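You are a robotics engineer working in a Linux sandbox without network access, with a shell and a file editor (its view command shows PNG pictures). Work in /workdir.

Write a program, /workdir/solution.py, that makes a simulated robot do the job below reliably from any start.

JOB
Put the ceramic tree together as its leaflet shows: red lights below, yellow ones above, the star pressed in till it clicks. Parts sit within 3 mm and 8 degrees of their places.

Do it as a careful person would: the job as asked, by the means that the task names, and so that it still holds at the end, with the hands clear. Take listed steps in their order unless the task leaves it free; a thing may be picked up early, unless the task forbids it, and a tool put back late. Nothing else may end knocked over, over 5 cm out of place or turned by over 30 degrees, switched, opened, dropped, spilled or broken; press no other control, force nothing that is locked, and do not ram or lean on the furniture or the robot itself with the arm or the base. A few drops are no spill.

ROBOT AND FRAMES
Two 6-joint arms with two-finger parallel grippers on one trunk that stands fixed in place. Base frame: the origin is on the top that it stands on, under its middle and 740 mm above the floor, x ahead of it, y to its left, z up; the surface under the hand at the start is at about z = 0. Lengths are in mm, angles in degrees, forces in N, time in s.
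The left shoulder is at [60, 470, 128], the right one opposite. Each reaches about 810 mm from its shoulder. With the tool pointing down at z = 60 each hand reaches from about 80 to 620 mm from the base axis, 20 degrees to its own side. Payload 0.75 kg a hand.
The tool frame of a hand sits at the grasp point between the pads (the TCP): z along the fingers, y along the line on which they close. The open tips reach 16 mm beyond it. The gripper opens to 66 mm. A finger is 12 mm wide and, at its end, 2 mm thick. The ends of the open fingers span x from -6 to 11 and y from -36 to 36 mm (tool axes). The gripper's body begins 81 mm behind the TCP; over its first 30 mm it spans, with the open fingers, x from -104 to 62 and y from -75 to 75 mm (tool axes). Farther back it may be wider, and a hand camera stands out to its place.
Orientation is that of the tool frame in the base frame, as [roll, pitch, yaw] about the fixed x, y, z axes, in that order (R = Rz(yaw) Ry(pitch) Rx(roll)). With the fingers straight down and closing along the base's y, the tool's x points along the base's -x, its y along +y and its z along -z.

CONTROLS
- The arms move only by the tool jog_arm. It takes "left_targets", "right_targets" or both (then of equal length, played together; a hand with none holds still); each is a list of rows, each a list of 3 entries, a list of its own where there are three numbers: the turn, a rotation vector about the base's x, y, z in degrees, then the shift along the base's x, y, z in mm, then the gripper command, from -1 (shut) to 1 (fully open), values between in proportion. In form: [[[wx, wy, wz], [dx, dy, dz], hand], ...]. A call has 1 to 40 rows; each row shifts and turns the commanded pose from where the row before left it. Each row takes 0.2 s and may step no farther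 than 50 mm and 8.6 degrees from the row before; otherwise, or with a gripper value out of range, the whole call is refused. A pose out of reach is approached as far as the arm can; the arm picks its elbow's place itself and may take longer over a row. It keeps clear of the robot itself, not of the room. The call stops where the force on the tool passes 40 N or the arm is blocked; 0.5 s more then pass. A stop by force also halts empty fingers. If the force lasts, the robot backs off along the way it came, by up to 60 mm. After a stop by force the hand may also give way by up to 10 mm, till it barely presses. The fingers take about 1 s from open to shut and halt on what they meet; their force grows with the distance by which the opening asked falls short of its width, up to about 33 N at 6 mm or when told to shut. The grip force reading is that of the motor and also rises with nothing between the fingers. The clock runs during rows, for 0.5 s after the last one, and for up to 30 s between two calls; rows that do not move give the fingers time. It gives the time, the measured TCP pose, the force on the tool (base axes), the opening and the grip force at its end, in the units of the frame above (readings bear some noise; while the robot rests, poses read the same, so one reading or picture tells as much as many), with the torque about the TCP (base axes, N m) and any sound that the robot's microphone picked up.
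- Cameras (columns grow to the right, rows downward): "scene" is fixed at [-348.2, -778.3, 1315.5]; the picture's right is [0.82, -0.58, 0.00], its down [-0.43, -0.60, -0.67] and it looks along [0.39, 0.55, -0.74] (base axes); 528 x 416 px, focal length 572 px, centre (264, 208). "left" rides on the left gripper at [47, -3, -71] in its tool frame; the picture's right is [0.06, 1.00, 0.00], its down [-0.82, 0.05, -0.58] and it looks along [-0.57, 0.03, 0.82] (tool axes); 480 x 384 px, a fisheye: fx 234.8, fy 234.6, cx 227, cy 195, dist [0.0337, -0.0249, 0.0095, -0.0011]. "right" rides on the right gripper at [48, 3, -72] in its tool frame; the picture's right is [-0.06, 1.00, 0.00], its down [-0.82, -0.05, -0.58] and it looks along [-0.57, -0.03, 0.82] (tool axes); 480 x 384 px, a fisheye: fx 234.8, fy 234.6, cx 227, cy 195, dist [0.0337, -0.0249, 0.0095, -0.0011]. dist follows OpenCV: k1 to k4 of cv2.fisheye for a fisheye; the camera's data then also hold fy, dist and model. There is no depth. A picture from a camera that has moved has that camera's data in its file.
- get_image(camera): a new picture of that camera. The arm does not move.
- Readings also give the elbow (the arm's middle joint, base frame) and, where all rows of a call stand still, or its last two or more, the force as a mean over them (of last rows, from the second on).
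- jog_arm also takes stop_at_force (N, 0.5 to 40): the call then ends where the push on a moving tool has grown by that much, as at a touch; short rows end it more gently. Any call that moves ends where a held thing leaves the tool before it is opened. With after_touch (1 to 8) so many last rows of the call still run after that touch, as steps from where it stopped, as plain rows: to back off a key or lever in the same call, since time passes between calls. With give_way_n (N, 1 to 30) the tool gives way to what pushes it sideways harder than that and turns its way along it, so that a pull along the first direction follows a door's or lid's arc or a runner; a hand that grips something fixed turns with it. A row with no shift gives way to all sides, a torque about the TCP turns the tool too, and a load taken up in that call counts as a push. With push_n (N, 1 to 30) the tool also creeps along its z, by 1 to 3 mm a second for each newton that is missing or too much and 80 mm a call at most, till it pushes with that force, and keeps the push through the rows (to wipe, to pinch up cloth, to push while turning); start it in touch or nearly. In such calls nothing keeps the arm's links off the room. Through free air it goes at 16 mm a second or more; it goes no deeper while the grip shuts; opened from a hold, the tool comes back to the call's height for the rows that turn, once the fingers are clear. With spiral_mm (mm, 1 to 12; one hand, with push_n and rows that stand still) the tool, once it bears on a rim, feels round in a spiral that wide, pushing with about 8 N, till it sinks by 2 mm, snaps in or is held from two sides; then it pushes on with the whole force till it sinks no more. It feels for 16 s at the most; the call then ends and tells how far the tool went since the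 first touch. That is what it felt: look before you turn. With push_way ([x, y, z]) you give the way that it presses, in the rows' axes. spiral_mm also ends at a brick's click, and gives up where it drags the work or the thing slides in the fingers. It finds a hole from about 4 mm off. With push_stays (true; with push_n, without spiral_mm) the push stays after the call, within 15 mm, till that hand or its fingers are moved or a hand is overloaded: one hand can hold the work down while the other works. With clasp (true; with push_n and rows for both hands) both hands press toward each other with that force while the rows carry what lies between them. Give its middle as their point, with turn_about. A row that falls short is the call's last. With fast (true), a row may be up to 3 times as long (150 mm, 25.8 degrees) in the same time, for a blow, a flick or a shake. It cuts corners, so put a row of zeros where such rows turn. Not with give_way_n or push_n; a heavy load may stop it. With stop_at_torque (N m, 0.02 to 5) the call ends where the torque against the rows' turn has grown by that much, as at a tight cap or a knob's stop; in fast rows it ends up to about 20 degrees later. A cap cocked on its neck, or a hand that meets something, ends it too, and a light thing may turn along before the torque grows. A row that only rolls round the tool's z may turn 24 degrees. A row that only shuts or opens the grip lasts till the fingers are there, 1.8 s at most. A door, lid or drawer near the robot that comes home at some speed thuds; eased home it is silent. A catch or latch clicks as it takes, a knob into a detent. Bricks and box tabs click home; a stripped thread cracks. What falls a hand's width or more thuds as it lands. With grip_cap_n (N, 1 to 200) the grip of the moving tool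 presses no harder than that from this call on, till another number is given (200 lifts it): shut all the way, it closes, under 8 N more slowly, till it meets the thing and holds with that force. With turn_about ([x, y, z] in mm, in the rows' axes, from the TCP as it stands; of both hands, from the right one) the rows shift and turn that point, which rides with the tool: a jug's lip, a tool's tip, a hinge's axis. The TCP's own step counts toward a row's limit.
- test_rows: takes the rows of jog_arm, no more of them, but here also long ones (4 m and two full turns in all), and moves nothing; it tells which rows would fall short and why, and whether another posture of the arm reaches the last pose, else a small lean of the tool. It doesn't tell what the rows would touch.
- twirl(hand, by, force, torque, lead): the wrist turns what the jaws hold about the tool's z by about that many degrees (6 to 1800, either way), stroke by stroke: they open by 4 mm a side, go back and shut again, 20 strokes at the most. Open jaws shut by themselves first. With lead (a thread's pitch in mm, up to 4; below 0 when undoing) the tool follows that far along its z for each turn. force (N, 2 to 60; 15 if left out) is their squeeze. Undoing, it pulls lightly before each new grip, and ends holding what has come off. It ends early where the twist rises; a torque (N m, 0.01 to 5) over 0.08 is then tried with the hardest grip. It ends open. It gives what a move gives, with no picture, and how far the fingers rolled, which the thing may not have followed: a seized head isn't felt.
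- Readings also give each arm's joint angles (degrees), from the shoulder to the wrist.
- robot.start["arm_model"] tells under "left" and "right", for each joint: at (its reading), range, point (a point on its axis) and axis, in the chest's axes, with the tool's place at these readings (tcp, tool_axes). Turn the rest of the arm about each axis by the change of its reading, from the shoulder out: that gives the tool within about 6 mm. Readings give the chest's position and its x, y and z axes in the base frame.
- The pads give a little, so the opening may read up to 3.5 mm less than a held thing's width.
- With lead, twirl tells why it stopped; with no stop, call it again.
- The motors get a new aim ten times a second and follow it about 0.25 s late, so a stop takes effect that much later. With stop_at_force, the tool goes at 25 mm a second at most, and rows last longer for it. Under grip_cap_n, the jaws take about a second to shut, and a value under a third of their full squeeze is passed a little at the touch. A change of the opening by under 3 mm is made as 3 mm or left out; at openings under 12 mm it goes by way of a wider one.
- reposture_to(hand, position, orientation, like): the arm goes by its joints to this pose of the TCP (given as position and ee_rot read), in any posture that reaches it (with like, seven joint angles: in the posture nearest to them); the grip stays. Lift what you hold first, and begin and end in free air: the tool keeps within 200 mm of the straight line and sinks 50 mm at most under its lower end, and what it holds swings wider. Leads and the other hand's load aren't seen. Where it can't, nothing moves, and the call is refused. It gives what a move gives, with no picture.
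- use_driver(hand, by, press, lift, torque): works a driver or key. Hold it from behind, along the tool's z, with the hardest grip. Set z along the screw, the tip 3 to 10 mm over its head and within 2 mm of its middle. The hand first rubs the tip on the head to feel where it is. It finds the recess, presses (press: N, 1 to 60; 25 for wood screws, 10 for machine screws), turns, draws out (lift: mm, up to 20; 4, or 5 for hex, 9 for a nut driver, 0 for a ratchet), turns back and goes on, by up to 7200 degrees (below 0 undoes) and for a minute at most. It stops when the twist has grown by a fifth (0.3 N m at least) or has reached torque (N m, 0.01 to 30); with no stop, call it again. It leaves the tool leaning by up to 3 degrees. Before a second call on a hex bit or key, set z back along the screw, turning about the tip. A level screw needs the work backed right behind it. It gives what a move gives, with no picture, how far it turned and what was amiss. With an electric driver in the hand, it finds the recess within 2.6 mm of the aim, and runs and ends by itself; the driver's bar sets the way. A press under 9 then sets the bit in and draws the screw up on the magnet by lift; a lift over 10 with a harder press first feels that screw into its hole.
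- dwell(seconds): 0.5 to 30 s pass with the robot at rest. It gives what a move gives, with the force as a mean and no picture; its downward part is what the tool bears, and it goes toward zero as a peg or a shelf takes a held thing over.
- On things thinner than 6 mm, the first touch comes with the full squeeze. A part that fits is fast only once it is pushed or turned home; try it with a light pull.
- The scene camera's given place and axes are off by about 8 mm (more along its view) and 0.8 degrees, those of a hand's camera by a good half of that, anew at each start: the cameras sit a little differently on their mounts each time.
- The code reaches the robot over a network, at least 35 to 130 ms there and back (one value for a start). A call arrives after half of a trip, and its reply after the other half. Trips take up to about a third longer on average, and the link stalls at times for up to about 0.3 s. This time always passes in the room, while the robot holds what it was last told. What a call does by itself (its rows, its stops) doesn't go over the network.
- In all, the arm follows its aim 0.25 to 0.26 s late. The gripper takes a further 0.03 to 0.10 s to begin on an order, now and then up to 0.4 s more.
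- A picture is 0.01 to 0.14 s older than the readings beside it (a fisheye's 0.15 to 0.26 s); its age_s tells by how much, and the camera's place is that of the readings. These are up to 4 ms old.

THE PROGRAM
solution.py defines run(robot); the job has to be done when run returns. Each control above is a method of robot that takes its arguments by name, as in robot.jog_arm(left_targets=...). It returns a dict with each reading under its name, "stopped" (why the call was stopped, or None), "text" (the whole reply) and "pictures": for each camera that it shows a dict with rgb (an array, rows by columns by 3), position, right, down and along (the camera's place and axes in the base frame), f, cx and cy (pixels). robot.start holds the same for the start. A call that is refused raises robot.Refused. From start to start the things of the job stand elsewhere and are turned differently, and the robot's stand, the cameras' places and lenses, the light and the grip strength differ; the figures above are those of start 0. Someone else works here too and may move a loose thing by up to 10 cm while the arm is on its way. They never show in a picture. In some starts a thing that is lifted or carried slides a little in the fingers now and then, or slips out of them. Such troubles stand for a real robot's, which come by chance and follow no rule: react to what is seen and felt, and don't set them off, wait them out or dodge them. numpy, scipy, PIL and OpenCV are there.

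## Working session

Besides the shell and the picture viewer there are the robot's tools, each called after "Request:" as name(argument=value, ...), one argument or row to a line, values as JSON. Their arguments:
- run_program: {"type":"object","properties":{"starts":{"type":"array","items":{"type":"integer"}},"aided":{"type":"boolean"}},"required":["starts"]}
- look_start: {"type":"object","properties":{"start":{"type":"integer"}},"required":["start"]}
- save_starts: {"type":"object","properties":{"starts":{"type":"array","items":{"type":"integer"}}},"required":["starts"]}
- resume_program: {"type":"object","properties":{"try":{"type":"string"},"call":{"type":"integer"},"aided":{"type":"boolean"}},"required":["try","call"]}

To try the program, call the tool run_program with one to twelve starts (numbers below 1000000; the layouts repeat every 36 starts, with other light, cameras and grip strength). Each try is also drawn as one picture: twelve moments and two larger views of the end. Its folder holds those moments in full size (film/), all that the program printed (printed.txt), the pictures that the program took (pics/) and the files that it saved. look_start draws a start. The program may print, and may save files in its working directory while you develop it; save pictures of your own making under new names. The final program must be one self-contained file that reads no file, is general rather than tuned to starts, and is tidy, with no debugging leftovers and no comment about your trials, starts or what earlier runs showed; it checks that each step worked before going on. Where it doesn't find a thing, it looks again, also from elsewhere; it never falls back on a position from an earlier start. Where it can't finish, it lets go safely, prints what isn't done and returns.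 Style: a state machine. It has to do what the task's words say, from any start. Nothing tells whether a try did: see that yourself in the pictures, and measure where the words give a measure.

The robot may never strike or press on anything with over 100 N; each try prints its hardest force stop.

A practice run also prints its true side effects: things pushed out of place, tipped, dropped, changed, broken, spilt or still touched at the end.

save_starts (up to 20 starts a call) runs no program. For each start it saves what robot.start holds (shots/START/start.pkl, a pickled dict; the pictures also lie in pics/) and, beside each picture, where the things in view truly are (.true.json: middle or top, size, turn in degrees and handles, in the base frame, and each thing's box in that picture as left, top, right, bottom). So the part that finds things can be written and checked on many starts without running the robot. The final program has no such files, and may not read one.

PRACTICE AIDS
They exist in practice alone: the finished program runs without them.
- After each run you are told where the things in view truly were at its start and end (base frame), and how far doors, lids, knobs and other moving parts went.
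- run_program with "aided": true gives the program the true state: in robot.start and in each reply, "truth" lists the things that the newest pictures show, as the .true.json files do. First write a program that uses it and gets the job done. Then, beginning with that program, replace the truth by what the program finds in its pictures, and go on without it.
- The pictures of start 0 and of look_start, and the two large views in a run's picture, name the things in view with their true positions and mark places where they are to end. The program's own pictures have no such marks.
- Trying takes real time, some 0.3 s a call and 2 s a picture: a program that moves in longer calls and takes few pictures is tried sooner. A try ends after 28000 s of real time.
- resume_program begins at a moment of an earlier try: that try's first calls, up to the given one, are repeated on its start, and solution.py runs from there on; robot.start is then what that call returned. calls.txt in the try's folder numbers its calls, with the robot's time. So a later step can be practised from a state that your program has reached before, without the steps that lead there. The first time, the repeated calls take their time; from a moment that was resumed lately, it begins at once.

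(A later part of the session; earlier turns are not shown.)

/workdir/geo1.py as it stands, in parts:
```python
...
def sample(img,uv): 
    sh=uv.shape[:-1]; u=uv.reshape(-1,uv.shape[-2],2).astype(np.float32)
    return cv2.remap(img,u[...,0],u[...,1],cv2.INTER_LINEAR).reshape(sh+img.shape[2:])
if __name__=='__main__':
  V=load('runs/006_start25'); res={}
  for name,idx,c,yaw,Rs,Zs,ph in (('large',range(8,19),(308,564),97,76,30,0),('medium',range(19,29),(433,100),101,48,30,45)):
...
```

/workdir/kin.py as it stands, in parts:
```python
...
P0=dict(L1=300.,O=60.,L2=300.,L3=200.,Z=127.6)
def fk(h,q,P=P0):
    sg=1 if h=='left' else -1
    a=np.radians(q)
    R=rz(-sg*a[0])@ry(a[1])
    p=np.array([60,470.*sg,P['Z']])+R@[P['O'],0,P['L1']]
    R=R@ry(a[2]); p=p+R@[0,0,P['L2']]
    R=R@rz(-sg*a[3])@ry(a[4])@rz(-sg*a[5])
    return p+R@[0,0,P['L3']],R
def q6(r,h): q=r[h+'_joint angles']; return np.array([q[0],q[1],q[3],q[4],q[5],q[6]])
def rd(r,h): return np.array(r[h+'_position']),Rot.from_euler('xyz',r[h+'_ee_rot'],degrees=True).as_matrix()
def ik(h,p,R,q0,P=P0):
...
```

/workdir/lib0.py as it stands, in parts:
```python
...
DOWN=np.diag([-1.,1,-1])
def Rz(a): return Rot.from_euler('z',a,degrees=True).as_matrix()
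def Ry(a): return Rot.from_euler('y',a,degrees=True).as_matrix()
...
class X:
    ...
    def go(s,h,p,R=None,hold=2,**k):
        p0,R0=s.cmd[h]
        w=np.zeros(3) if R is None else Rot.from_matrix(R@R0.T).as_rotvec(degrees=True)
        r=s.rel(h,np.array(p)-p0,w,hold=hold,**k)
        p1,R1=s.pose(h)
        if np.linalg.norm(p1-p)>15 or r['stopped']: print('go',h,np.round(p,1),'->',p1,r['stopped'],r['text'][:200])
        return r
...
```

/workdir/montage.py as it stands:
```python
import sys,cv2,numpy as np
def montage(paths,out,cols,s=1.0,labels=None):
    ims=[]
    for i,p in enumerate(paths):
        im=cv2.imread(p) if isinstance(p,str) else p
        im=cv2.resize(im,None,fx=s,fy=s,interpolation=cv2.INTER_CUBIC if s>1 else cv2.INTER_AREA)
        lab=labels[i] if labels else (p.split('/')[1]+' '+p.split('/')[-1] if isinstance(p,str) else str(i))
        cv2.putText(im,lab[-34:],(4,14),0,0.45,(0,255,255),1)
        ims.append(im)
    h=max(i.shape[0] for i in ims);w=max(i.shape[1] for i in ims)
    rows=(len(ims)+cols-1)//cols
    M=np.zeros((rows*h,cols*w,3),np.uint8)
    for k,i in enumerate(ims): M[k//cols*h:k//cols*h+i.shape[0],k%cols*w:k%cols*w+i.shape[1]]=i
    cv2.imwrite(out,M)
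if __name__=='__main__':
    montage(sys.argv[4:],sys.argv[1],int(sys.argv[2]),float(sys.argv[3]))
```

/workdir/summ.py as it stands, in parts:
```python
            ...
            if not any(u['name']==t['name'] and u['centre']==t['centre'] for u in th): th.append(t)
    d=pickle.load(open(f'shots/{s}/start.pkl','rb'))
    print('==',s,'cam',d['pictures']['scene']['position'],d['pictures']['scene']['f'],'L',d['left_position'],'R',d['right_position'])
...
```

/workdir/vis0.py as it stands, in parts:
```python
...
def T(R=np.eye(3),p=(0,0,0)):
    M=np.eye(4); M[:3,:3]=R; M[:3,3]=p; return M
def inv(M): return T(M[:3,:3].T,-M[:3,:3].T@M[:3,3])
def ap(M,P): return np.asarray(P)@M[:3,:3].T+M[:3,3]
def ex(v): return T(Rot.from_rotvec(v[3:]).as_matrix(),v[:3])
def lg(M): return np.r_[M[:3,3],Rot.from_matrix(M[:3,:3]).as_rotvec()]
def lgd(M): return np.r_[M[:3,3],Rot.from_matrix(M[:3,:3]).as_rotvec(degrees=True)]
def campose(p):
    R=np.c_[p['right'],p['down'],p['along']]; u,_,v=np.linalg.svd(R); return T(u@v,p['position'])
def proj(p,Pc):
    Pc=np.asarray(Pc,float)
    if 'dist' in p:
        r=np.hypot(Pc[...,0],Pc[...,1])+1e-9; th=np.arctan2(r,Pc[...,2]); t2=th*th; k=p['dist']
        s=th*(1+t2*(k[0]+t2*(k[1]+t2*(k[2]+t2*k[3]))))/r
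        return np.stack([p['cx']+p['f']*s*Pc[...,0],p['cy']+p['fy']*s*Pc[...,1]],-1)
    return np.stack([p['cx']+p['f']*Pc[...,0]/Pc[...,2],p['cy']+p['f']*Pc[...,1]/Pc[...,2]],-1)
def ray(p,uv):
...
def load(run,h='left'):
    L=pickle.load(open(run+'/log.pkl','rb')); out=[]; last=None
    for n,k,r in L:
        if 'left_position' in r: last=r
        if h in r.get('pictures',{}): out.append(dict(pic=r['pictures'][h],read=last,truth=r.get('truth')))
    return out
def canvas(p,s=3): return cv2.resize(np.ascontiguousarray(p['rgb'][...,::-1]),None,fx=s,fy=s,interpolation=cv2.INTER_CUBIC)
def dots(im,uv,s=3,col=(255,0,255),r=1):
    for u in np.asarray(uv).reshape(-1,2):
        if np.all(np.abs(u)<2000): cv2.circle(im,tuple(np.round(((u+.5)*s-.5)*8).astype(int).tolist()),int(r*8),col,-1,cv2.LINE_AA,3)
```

View /workdir/tmp/a.png

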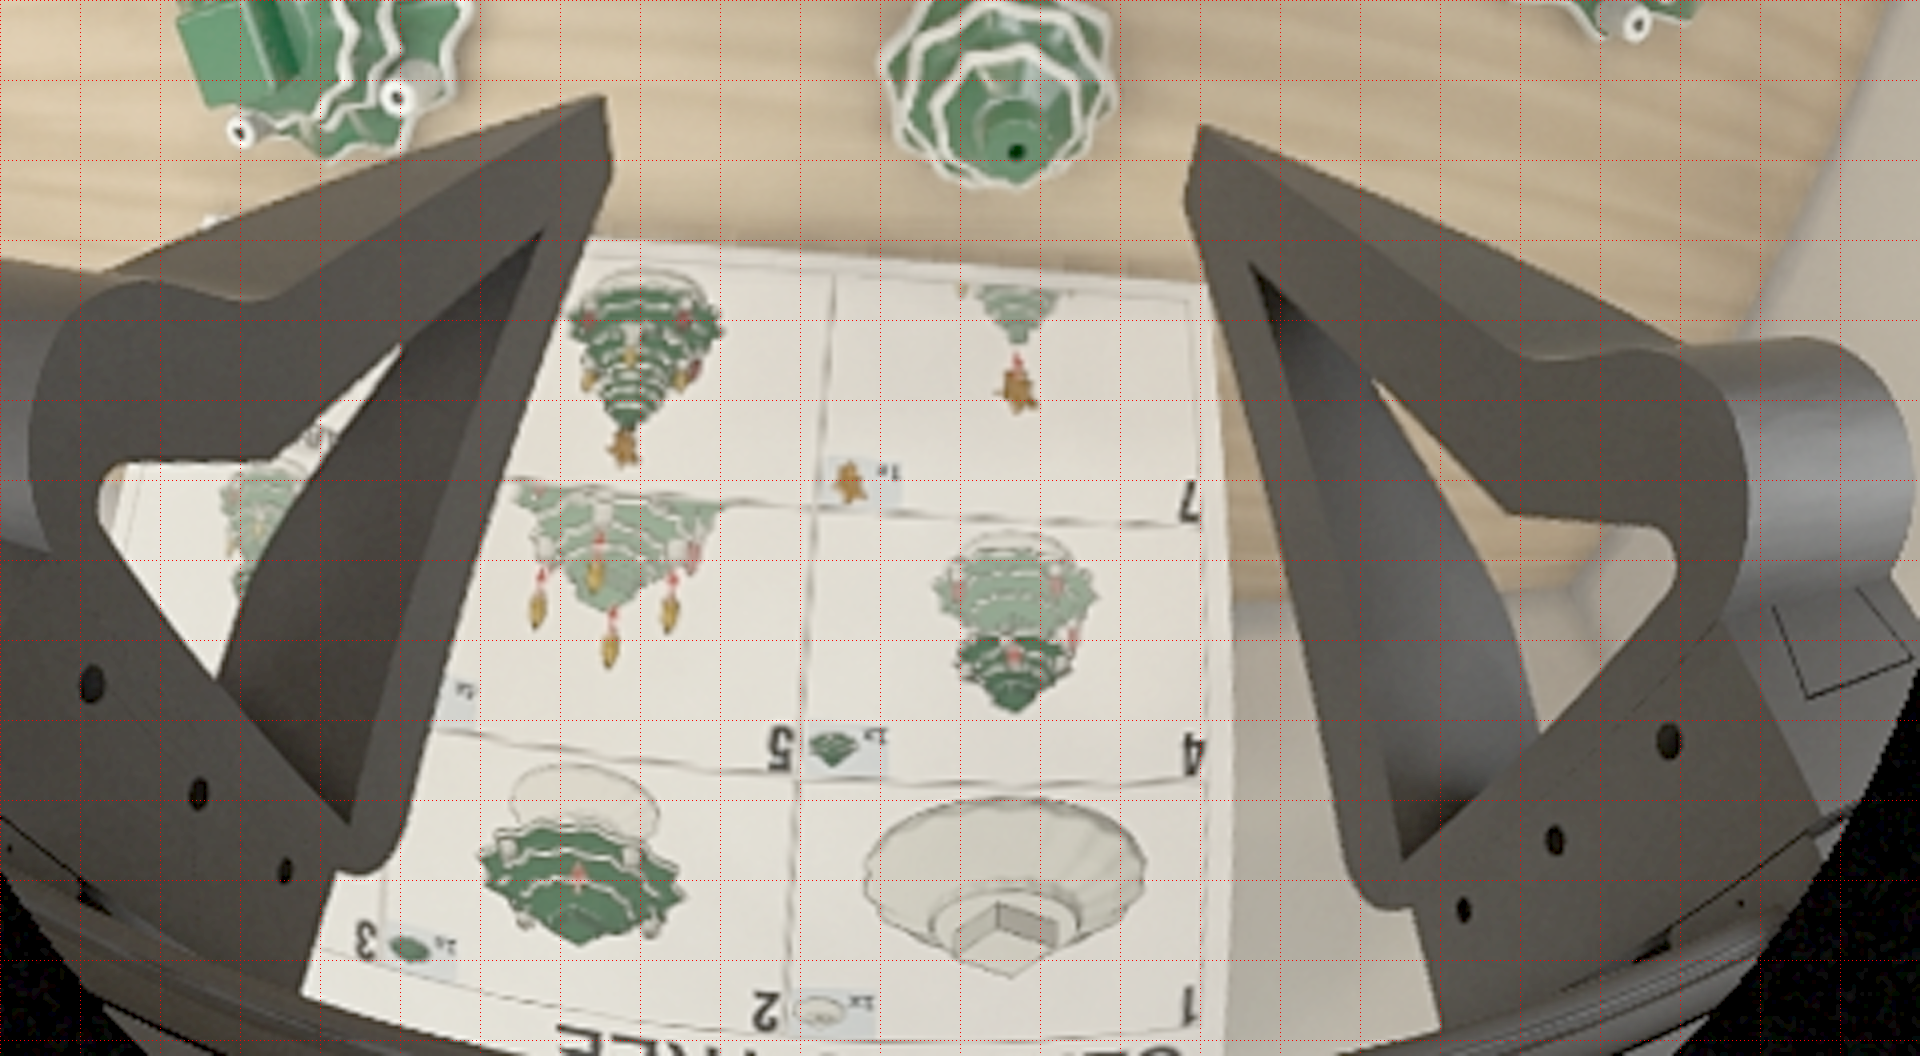

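View /workdir/tmp/b.png

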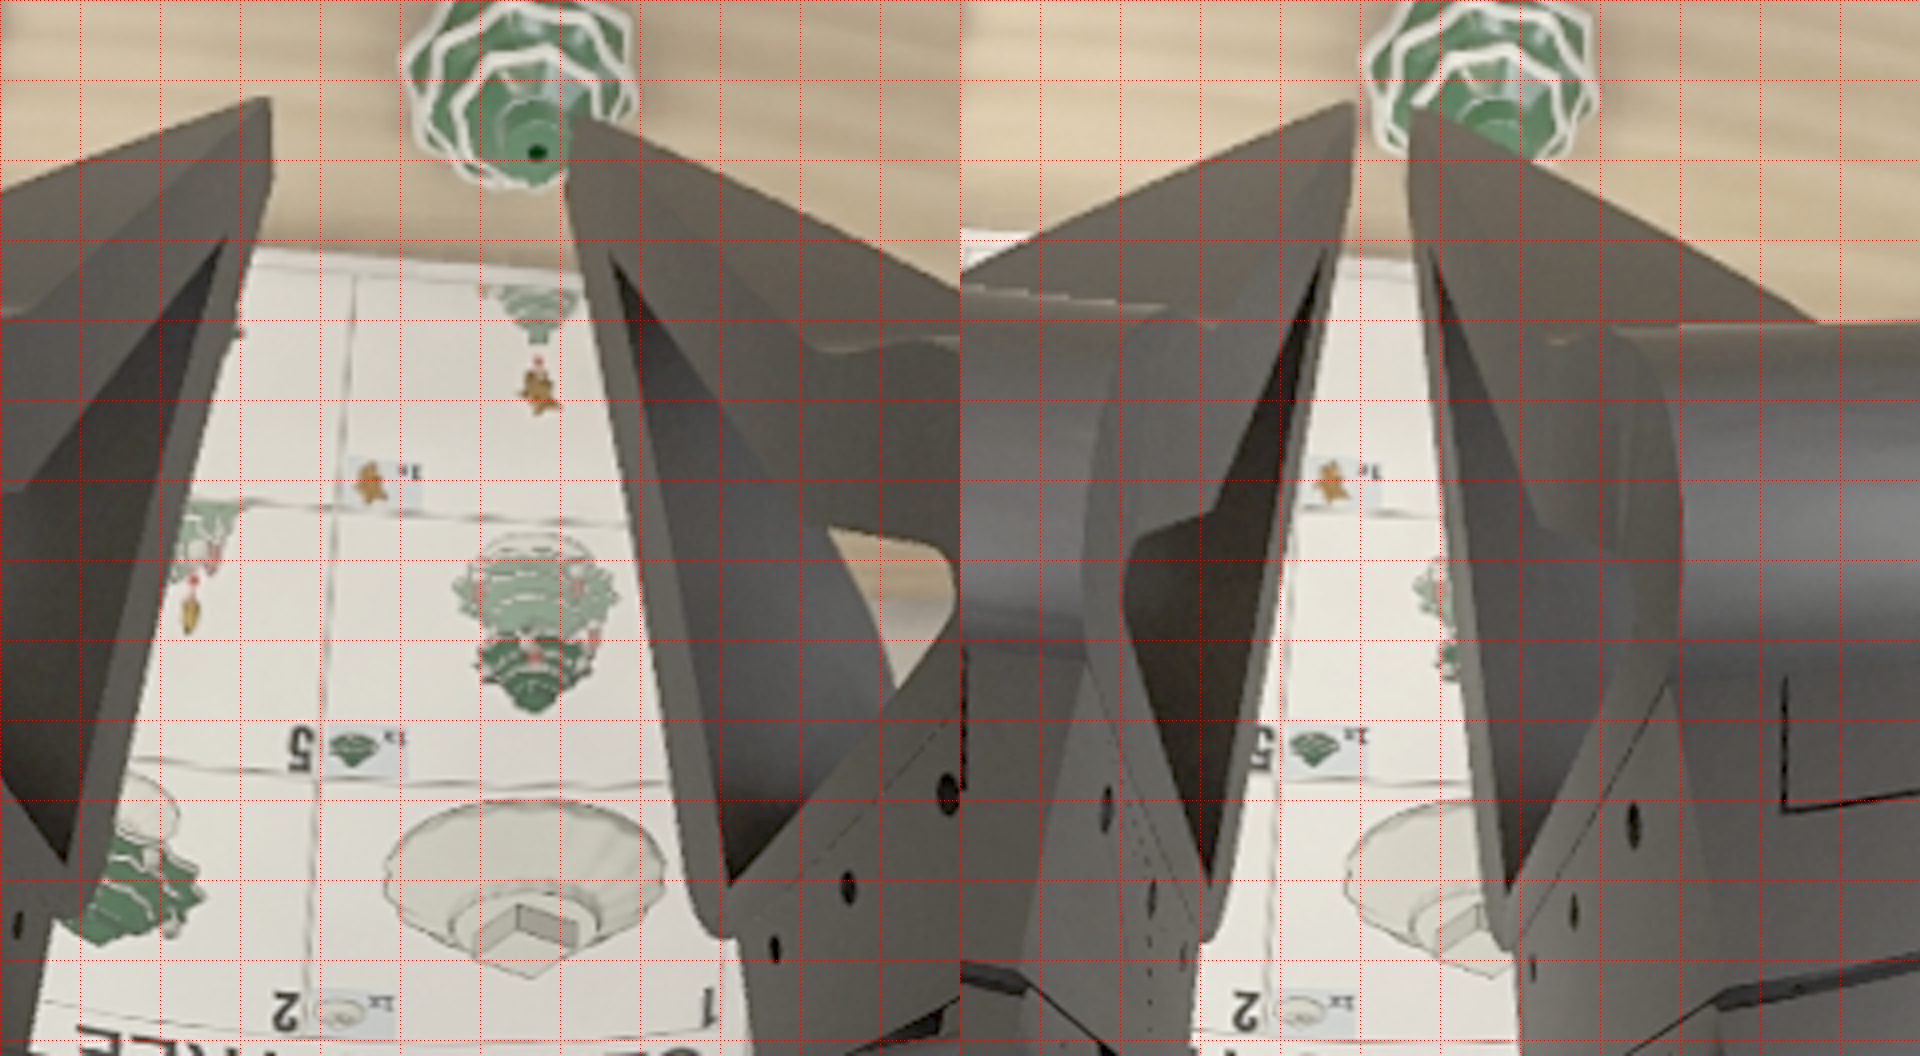

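```bash
cd /workdir; cat > fing1.py <<'E'
from geo1 import *
from scipy.ndimage import gaussian_filter1d as gf
from scipy.sparse import lil_matrix
V=load('runs/006_start25')
def nominal(d,h): return inv(T(*rd(d,h)[::-1]))@campose(d['pictures'][h])
S=[pickle.load(open(f'shots/{s}/start.pkl','rb')) for s in range(36)]
TC={h:ex(np.mean([lg(nominal(d,h)) for d in S],0)) for h in ('left','right')}
for h in TC: print(h,lgd(TC[h]),np.std([lgd(nominal(d,h)) for d in S],0))
# segments: left-finger px, right-finger px in 4x crop of picture 1
SEG=[((608,185),(1187,210),(410,810),(1345,850)),((604,100),(1200,130),(611,165),(1186,195)),((590,98),(1212,127),(120,266),(1665,337)),
     ((395,349),(1380,385),(285,452),(1502,507)),((265,461),(1520,514),(130,463),(1650,526)),((105,535),(1668,598),(212,672),(1548,725))]
p=V[1]['pic']; C0=ex(np.r_[1.4,1,-5.8,0,0,0])@TC['left']
def px(u): return np.array([(u[0]+.5)/4-.5,(u[1]+480+.5)/4-.5])
def tri(a,b):
    f=lambda P:np.r_[proj(p,ap(inv(C0),P*[1,-1,1]-[0,33,0]))-px(a),proj(p,ap(inv(C0),P+[0,33,0]))-px(b),0]
    g=lambda P,y:np.r_[f(P),(P[1]-y(P))*3]
    return least_squares(g,[0,0,0.],args=(lambda P:max(0,(16-P[2]))*.04,)).x
E=np.array([[tri(s[0],s[1]),tri(s[2],s[3])] for s in SEG])
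d=ray(p,px(SEG[2][3])); d=C0[:3,:3]@d; o=C0[:3,3]; t=(-25-o[2])/d[2]; E[2,1]=o+d*t-[0,33,0]
print(E)
NS=[14,4,12,4,5,6]; SG=np.array([1,1,-1,1,1,1])
def pts(E,op,dt=0):
    P=np.concatenate([e[0]+(e[1]-e[0])*(np.linspace(0,1,n)[:,None]+dt) for e,n in zip(E,NS)])+[0,op/2,0]
    return np.r_[P,P*[1,-1,1]]
sid=np.r_[np.repeat(np.arange(6),NS),np.repeat(np.arange(6),NS)]
def edges(p,M,P,P2,rng,sign=None):
    u=proj(p,ap(M,P)); t=proj(p,ap(M,P2))-u; t/=np.linalg.norm(t,axis=1,keepdims=True)+1e-9; nn=np.c_[-t[:,1],t[:,0]]
    if sign is not None: nn=nn*sign[:,None]
    g=p['rgb'][...,0].astype(np.float32); s=np.arange(-rng-6,rng+6.01,.5)
    pr=np.mean([sample(g,u[:,None]+t[:,None]*o+nn[:,None]*s[None,:,None]) for o in (-1,0,1)],0)
    d=gf(pr,2,axis=1,order=1)*2
    if sign is None: return np.sign(d[:,len(s)//2-4:len(s)//2+5].sum(1))
    sc=d/(np.roll(pr,5,axis=1)+25); sc[:,np.abs(s)>rng]=-9
    j=sc.argmax(1); i=np.arange(len(j))
    for _ in range(3): j=(j+(d[i,j+1]>d[i,j])-(d[i,j-1]>d[i,j])).clip(2,len(s)-3)
    a,b,c=d[i,j-1],d[i,j],d[i,j+1]
    ok=(b>10)&(b>=a)&(b>=c)&(u[:,0]>8)&(u[:,0]<472)&(u[:,1]>3)&(u[:,1]<380)&(pr[i,(j-6).clip(0)]<80)
    return u+nn*(s[j]+.25*(a-c)/np.minimum(a-2*b+c,-1e-6))[:,None],nn,ok
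sign=edges(p,inv(C0),pts(E,66),pts(E,66,.01),2); 
for k in range(6):
    for half in (slice(0,45),slice(45,90)):
        m=np.zeros(90,bool); m[half]=True; m&=sid==k; sign[m]=np.sign(sign[m].sum())
print(sign[::3])
cams=[('left',[(V[i]['pic'],V[i]['read']['left_opening']) for i in (1,2,3,4,5,9,20,30,41)])]+[(h,[(d['pictures'][h],d[h+'_opening'])]) for d in S for h in ('left','right')]
X=np.zeros((len(cams),6)); X[0,:3]=(1.4,1,-5.8)
def cam(h,x): return inv(T(p=x[:3])@TC[h]@ex(np.r_[0,0,0,np.radians(x[3:])]))
def meas(h,vs,x,rng):
    o=[]
    for p,op in vs:
        u,nn,ok=edges(p,cam(h,x),pts(E,op),pts(E,op,.01),rng,sign)
        if op<60: ok&=sid<3
        o.append((u,nn,ok))
    return o
def res(h,vs,m,x,E): return np.concatenate([((proj(p,ap(cam(h,x),pts(E,op)))-u)*nn).sum(1)[ok] for (p,op),(u,nn,ok) in zip(vs,m)]+[x/[4,4,6,.5,.5,.5]*.25])
for c,(h,vs) in enumerate(cams):
    for rng in (30,20,12,6,3) if c else (4,):
        m=meas(h,vs,X[c],rng); X[c]=least_squares(lambda x:np.r_[res(h,vs,m,x,E),x[3:]*3],X[c],loss='soft_l1',f_scale=rng/8).x
for it in range(4):
    ms=[meas(h,vs,X[c],4 if it<2 else 2) for c,(h,vs) in enumerate(cams)]; E0=E.copy()
    tan=E[:,1]-E[:,0]; tan/=np.linalg.norm(tan,axis=1,keepdims=True)
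    def fun(x):
        EE=x[:36].reshape(6,2,3)
        return np.concatenate([(((EE-E0)*tan[:,None]).sum(2)).ravel(),(EE-E0).ravel()*.02]+[res(h,vs,ms[c],x[36+6*c:42+6*c],EE) for c,(h,vs) in enumerate(cams)])
    x0=np.r_[E.ravel(),X.ravel()]; ln=[48]+[len(res(h,vs,ms[c],X[c],E)) for c,(h,vs) in enumerate(cams)]; cs=np.r_[0,np.cumsum(ln)]
    sp=lil_matrix((cs[-1],len(x0))); sp[:,:36]=1
    for c in range(len(cams)): sp[cs[c+1]:cs[c+2],36+6*c:42+6*c]=1
    from scipy.optimize._numdiff import approx_derivative
    x=x0
    for _ in range(3):
        J=approx_derivative(fun,x,method='2-point',abs_step=1e-4,sparsity=sp).toarray(); f=fun(x); w=1/np.sqrt(1+(f/.4)**2)
        x=x-np.linalg.solve((J.T*w**2)@J,J.T@(f*w*w))
    E=x[:36].reshape(6,2,3); X=x[36:].reshape(-1,6); print(it,np.median(np.abs(fun(x))))
print(E); print(X[0],X[51],'\nleft',X[1::2].mean(0),X[1::2].std(0),'\nright',X[2::2].mean(0),X[2::2].std(0))
print(np.array([np.sqrt(np.mean(res(h,vs,ms[c],X[c],E)**2)) for c,(h,vs) in enumerate(cams)]),ln)
print(np.abs(X).max(0))
pickle.dump((E,X,TC,sign),open('tmp/fing.pkl','wb'))
ims=[]
for c,k in ((0,0),(0,2),(0,4),(1,0),(2,0),(63,0)):
    h,vs=cams[c]; p,op=vs[k]; im=canvas(p,2); dots(im,proj(p,ap(cam(h,X[c]),pts(E,op))),2,r=1.5); ims.append(im[240:])
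montage(ims,'tmp/a.png',2,1)
E
time python3 fing1.py
```

```text
left [ 47.45  -2.9  -71.69 -28.09 -26.44  83.63] [0.39 0.3  0.21 0.06 0.07 0.06]
right [ 47.29   2.84 -71.85 -26.88 -28.53  90.2 ] [0.89 0.91 0.16 0.07 0.07 0.07]
[[[ -1.04   0.07  14.16]
  [-17.97   2.74 -52.68]]

 [[  8.59   0.01  15.74]
  [  0.44   0.01  15.65]]

 [[ 10.47   0.17  12.19]
  [ 12.18  34.99 -25.  ]]

 [[ 10.09   1.93 -30.46]
  [ 13.52   2.44 -45.22]]

 [[ 14.45   2.51 -46.83]
  [ 21.74   2.86 -54.74]]

 [[ 20.32   3.   -58.12]
  [  8.76   2.99 -57.64]]]
[ 1.  1.  1.  1.  1.  1. -1. -1. -1. -1.  1.  1.  1.  1.  1. -1. -1. -1. -1. -1. -1.  1.  1.  1.  1. -1. -1. -1. -1. -1.]
0 0.1181856359653417
1 0.1308026801104063
2 0.12005249674907814
3 0.11422351861475888
[[[ -1.04  -0.05  14.53]
  [-24.18   6.29 -50.77]]

 [[  8.62   0.25  13.84]
  [  0.56   0.08  13.38]]

 [[  8.18   2.04  14.07]
  [ 18.11  23.1  -35.22]]

 [[  6.66   5.73 -31.13]
  [  9.67   6.86 -45.75]]

 [[ 12.4    6.97 -48.54]
  [ 19.87   7.93 -56.49]]

 [[ 20.12   7.79 -58.47]
  [  8.59   7.85 -58.42]]]
[ 1.94  1.55 -8.68 -0.53 -0.33  0.14] [ 1.95  1.63 -8.68 -0.55 -0.38  0.14] 
left [-0.26 -0.05 -2.08 -0.   -0.01 -0.05] [3.88 2.37 4.63 0.27 0.24 0.29] 
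right [-0.25  1.03 -2.85 -0.03  0.03  0.12] [3.63 2.3  4.5  0.29 0.26 0.25]
[0.47 0.68 0.75 0.22 0.45 0.59 0.28 0.5  0.26 0.71 0.21 0.28 0.43 0.24 0.57 0.2  0.22 0.53 0.54 0.38 0.67 0.26 0.22 0.5  0.55 0.49 0.25 0.61 0.45 0.46 0.66 0.36 0.62 0.43 0.42 0.23 0.38 0.18 0.41
 0.69 0.21 0.19 0.41 0.23 0.76 0.72 0.4  0.35 0.29 0.2  0.6  0.39 0.51 0.56 0.41 0.47 0.49 0.46 0.41 0.17 0.44 0.74 0.35 0.26 0.39 0.36 0.56 0.2  0.53 0.42 0.49 0.21 0.25] [48, 636, 84, 79, 79, 85, 79, 76, 89, 82, 87, 82, 88, 88, 81, 85, 85, 86, 80, 82, 83, 88, 82, 82, 86, 83, 84, 81, 89, 85, 81, 84, 88, 89, 89, 88, 75, 85, 76, 85, 85, 77, 79, 85, 79, 70, 87, 83, 85, 85, 83, 88, 89, 82, 88, 84, 89, 85, 85, 83, 83, 81, 83, 78, 74, 87, 88, 68, 84, 87, 79, 86, 81, 80]
[ 9.46  5.68 12.27  0.56  0.61  0.85]
real	0m10.303s
user	0m11.442s
sys	0m0.303s
```

View /workdir/tmp/a.png

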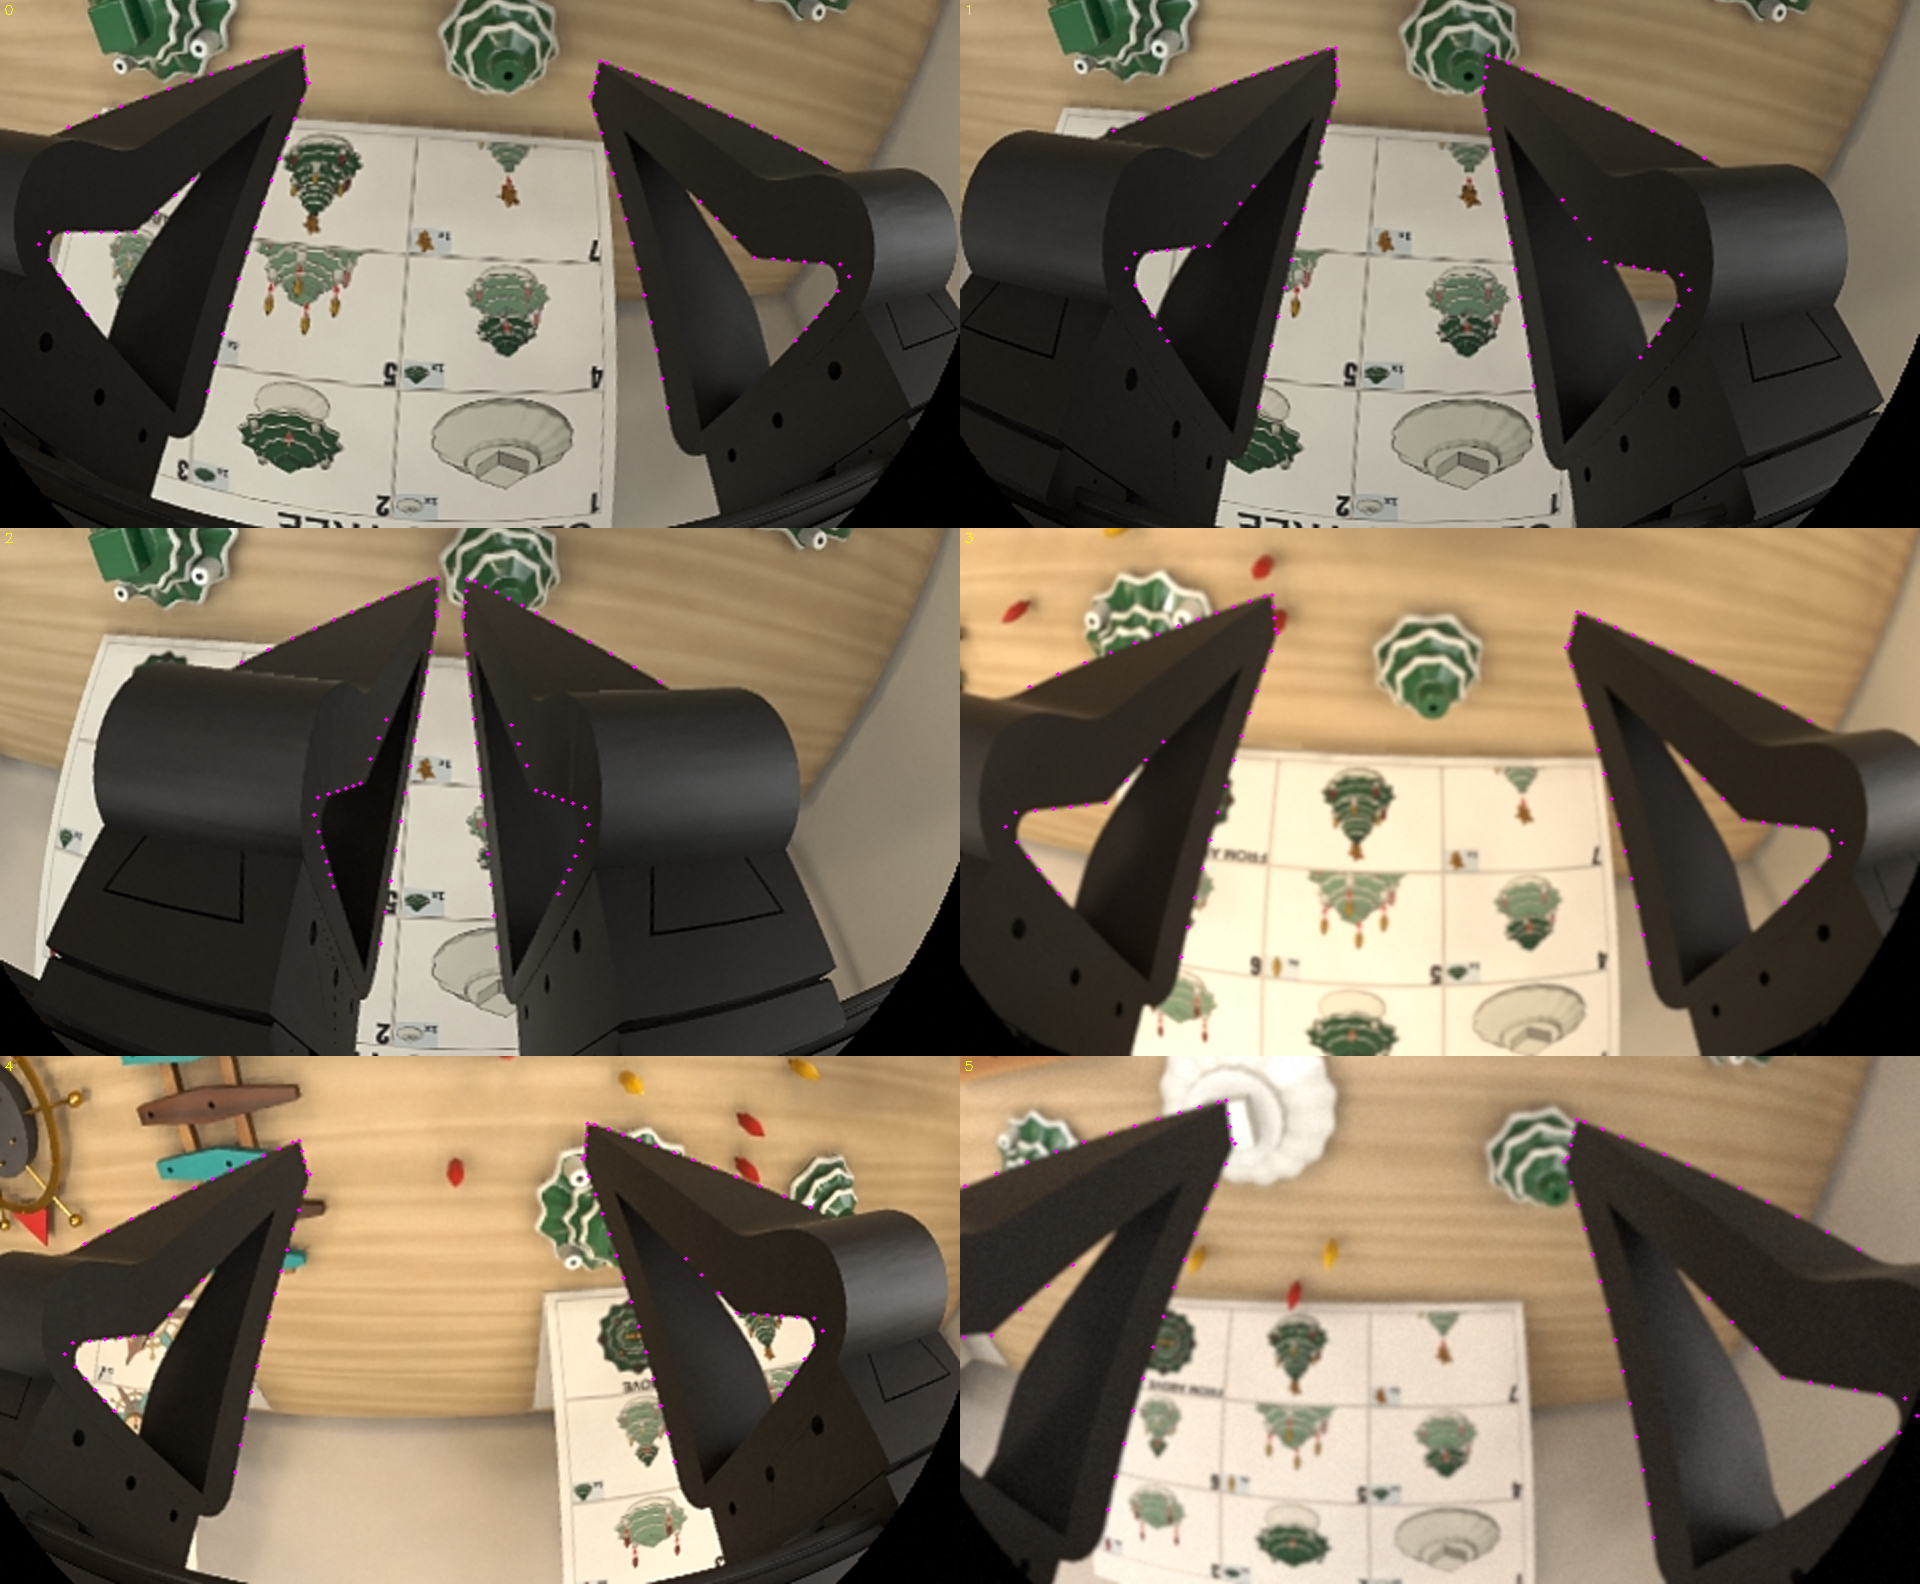

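```bash
cd /workdir; (cat lib0.py; sed -n '3,$p' kin.py; cat <<'E'
P0['Z']=128.3
def run(robot):
    x=X(robot); h='left'
    x.go(h,[330,250,130],Rz(-30)@Ry(-15)@DOWN)
    q=ik(h,*x.cmd[h],q6(x.last,h)); rec=[]
    def to(qq,hold=0):
        p,R=fk(h,qq); x.go(h,p,R,hold=hold); rec.append((qq.copy(),x.last))
    for j,(amp,st) in enumerate(((.6,.05),(1.4,.1),(1.2,.1),(1.2,.1),(1.0,.1),(1.4,.2))):
        n=int(round(amp/st))
        for v in list(range(0,n))+list(range(n,-n,-1))+list(range(-n,1,2)):
            d=np.zeros(6); d[j]=v*st; to(q+d)
    rng=np.random.default_rng(0)
    for k in range(60):
        to(q+rng.normal(0,1,6)*[.5,1.2,1,1,1,1],hold=2)
    pickle.dump(rec,open('rec.pkl','wb'))
E
) > solution.py
```

```text
(no output)
```

Request:
run_program(
  starts=[25],
  aided=true,
)

```text
start 25: the program ran to its end; ended at 259 s after 301 calls; force stops 0; side effects: none; picture: runs/007_start25/film.png
truly, at the start (base frame, mm): tree base middle [262.0, 217.0, 26.0], turned -100.0 degrees; large tree tier middle [308.0, 564.0, 33.0], turned 97.0 degrees; red peg light middle [190.0, 387.0, 19.0], turned -90.0 degrees; red peg light middle [335.0, 19.0, 19.0], turned -21.0 degrees; red peg light middle [318.0, -52.0, 19.0], turned 114.0 degrees; red peg light middle [407.0, -7.0, 19.0], turned 124.0 degrees; medium tree tier middle [433.0, 100.0, 31.0], turned 101.0 degrees; yellow peg light middle [303.0, 76.0, 19.0], turned -78.0 degrees; yellow peg light middle [101.0, -48.0, 19.0], turned 44.0 degrees; yellow peg light middle [370.0, 239.0, 19.0], turned 22.0 degrees; yellow peg light middle [261.0, -102.0, 19.0], turned 167.0 degrees; small tree tier middle [454.0, 347.0, 30.0], turned 174.0 degrees; star middle [128.0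, -132.0, 6.0], turned 141.0 degrees; peg block middle [240.0, 25.0, 8.0], turned -90.0 degrees; tree leaflet middle [624.0, 230.0, 133.0], turned -90.0 degrees; long brown ray middle [329.0, -216.0, 14.0], turned 90.0 degrees
truly, at the end (base frame, mm): tree base middle [262.0, 217.0, 26.0], turned -100.0 degrees; large tree tier middle [308.0, 564.0, 33.0], turned 97.0 degrees; red peg light middle [190.0, 387.0, 19.0], turned -90.0 degrees; red peg light middle [335.0, 19.0, 19.0], turned -21.0 degrees; red peg light middle [318.0, -52.0, 19.0], turned 114.0 degrees; red peg light middle [407.0, -7.0, 19.0], turned 124.0 degrees; medium tree tier middle [433.0, 100.0, 31.0], turned 101.0 degrees; yellow peg light middle [303.0, 76.0, 19.0], turned -78.0 degrees; yellow peg light middle [101.0, -48.0, 19.0], turned 44.0 degrees; yellow peg light middle [370.0, 239.0, 19.0], turned 22.0 degrees; yellow peg light middle [261.0, -102.0, 19.0], turned 167.0 degrees; small tree tier middle [454.0, 347.0, 30.0], turned 174.0 degrees; star middle [128.0, -132.0, 6.0], turned 141.0 degrees; peg block middle [240.0, 25.0, 8.0], turned -90.0 degrees; long brown ray middle [329.0, -216.0, 14.0], turned 90.0 degrees; long brown ray middle [423.0, -216.0, 14.0], turned 92.0 degrees
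```

```bash
cd /workdir; sed -i 's/Z=127.6/Z=128.3/' kin.py; cat > plot.py <<'E'
import numpy as np,cv2
def plot(series,w=640,h=420,title='',lines=True,xr=None,yr=None):
    im=np.full((h,w,3),255,np.uint8); X=np.concatenate([s[0] for s in series]); Y=np.concatenate([s[1] for s in series])
    x0,x1=xr or (X.min(),X.max()+1e-9); y0,y1=yr or (Y.min(),Y.max()+1e-9)
    f=lambda x,y:(int(45+(x-x0)/(x1-x0)*(w-55)),int(h-22-(y-y0)/(y1-y0)*(h-40)))
    for ax,(a,b) in enumerate(((x0,x1),(y0,y1))):
        st=10**np.floor(np.log10((b-a)/3)); st*=1 if (b-a)/st<10 else (2 if (b-a)/st<20 else 5)
        for v in np.arange(np.ceil(a/st)*st,b,st):
            p,q=(f(v,y0),f(v,y1)) if ax==0 else (f(x0,v),f(x1,v)); cv2.line(im,p,q,(220,220,220))
            cv2.putText(im,f'{round(v,6):g}',(p[0]-10,h-6) if ax==0 else (2,p[1]+4),0,.4,(0,0,0))
    for k,s in enumerate(series):
        c=[(200,0,0),(0,0,220),(0,150,0),(200,0,200),(0,150,200),(100,100,100)][k%6]; P=[f(a,b) for a,b in zip(*s[:2])]
        for i,p in enumerate(P):
            cv2.circle(im,p,2,c,-1)
            if i and lines: cv2.line(im,P[i-1],p,c,1,cv2.LINE_AA)
    cv2.putText(im,title,(50,14),0,.5,(0,0,0)); return im
E
python3 - <<'E'
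from vis0 import *
from plot import plot
np.set_printoptions(precision=2,suppress=True,linewidth=200)
rec=pickle.load(open('runs/007_start25/rec.pkl','rb'))
C=np.array([r[0] for r in rec]); M=np.array([ik('left',*rd(r[1],'left'),r[0]) for r in rec]); Q=np.array([q6(r[1],'left') for r in rec])
print(C[0],(M-Q).mean(0),(M-Q).std(0))
ims=[];i0=0
for j,(amp,st) in enumerate(((.6,.05),(1.4,.1),(1.2,.1),(1.2,.1),(1.0,.1),(1.4,.2))):
    n=int(round(amp/st)); k=3*n+len(range(-n,1,2)); s=slice(i0,i0+k); i0+=k
    ims.append(plot([(C[s,j]-C[0,j],M[s,j]-C[0,j]),(C[s,j]-C[0,j],Q[s,j]-C[0,j])],title=f'j{j+1}'))
a=np.vstack([np.hstack(ims[:3]),np.hstack(ims[3:])])
ims=[plot([(C[i0:,j]-M[i0-1:-1,j],M[i0:,j]-C[i0:,j])],lines=False,title=f'j{j+1} final error vs step') for j in range(6)]
cv2.imwrite('tmp/a.png',np.vstack([a,np.hstack(ims[:3]),np.hstack(ims[3:])]))
E
```

```text
[ 40.76  -7.86 119.48  -3.44  53.69  12.44] [ 0.   -0.11  0.13 -0.02 -0.07  0.08] [0.04 0.04 0.04 0.05 0.05 0.07]
```

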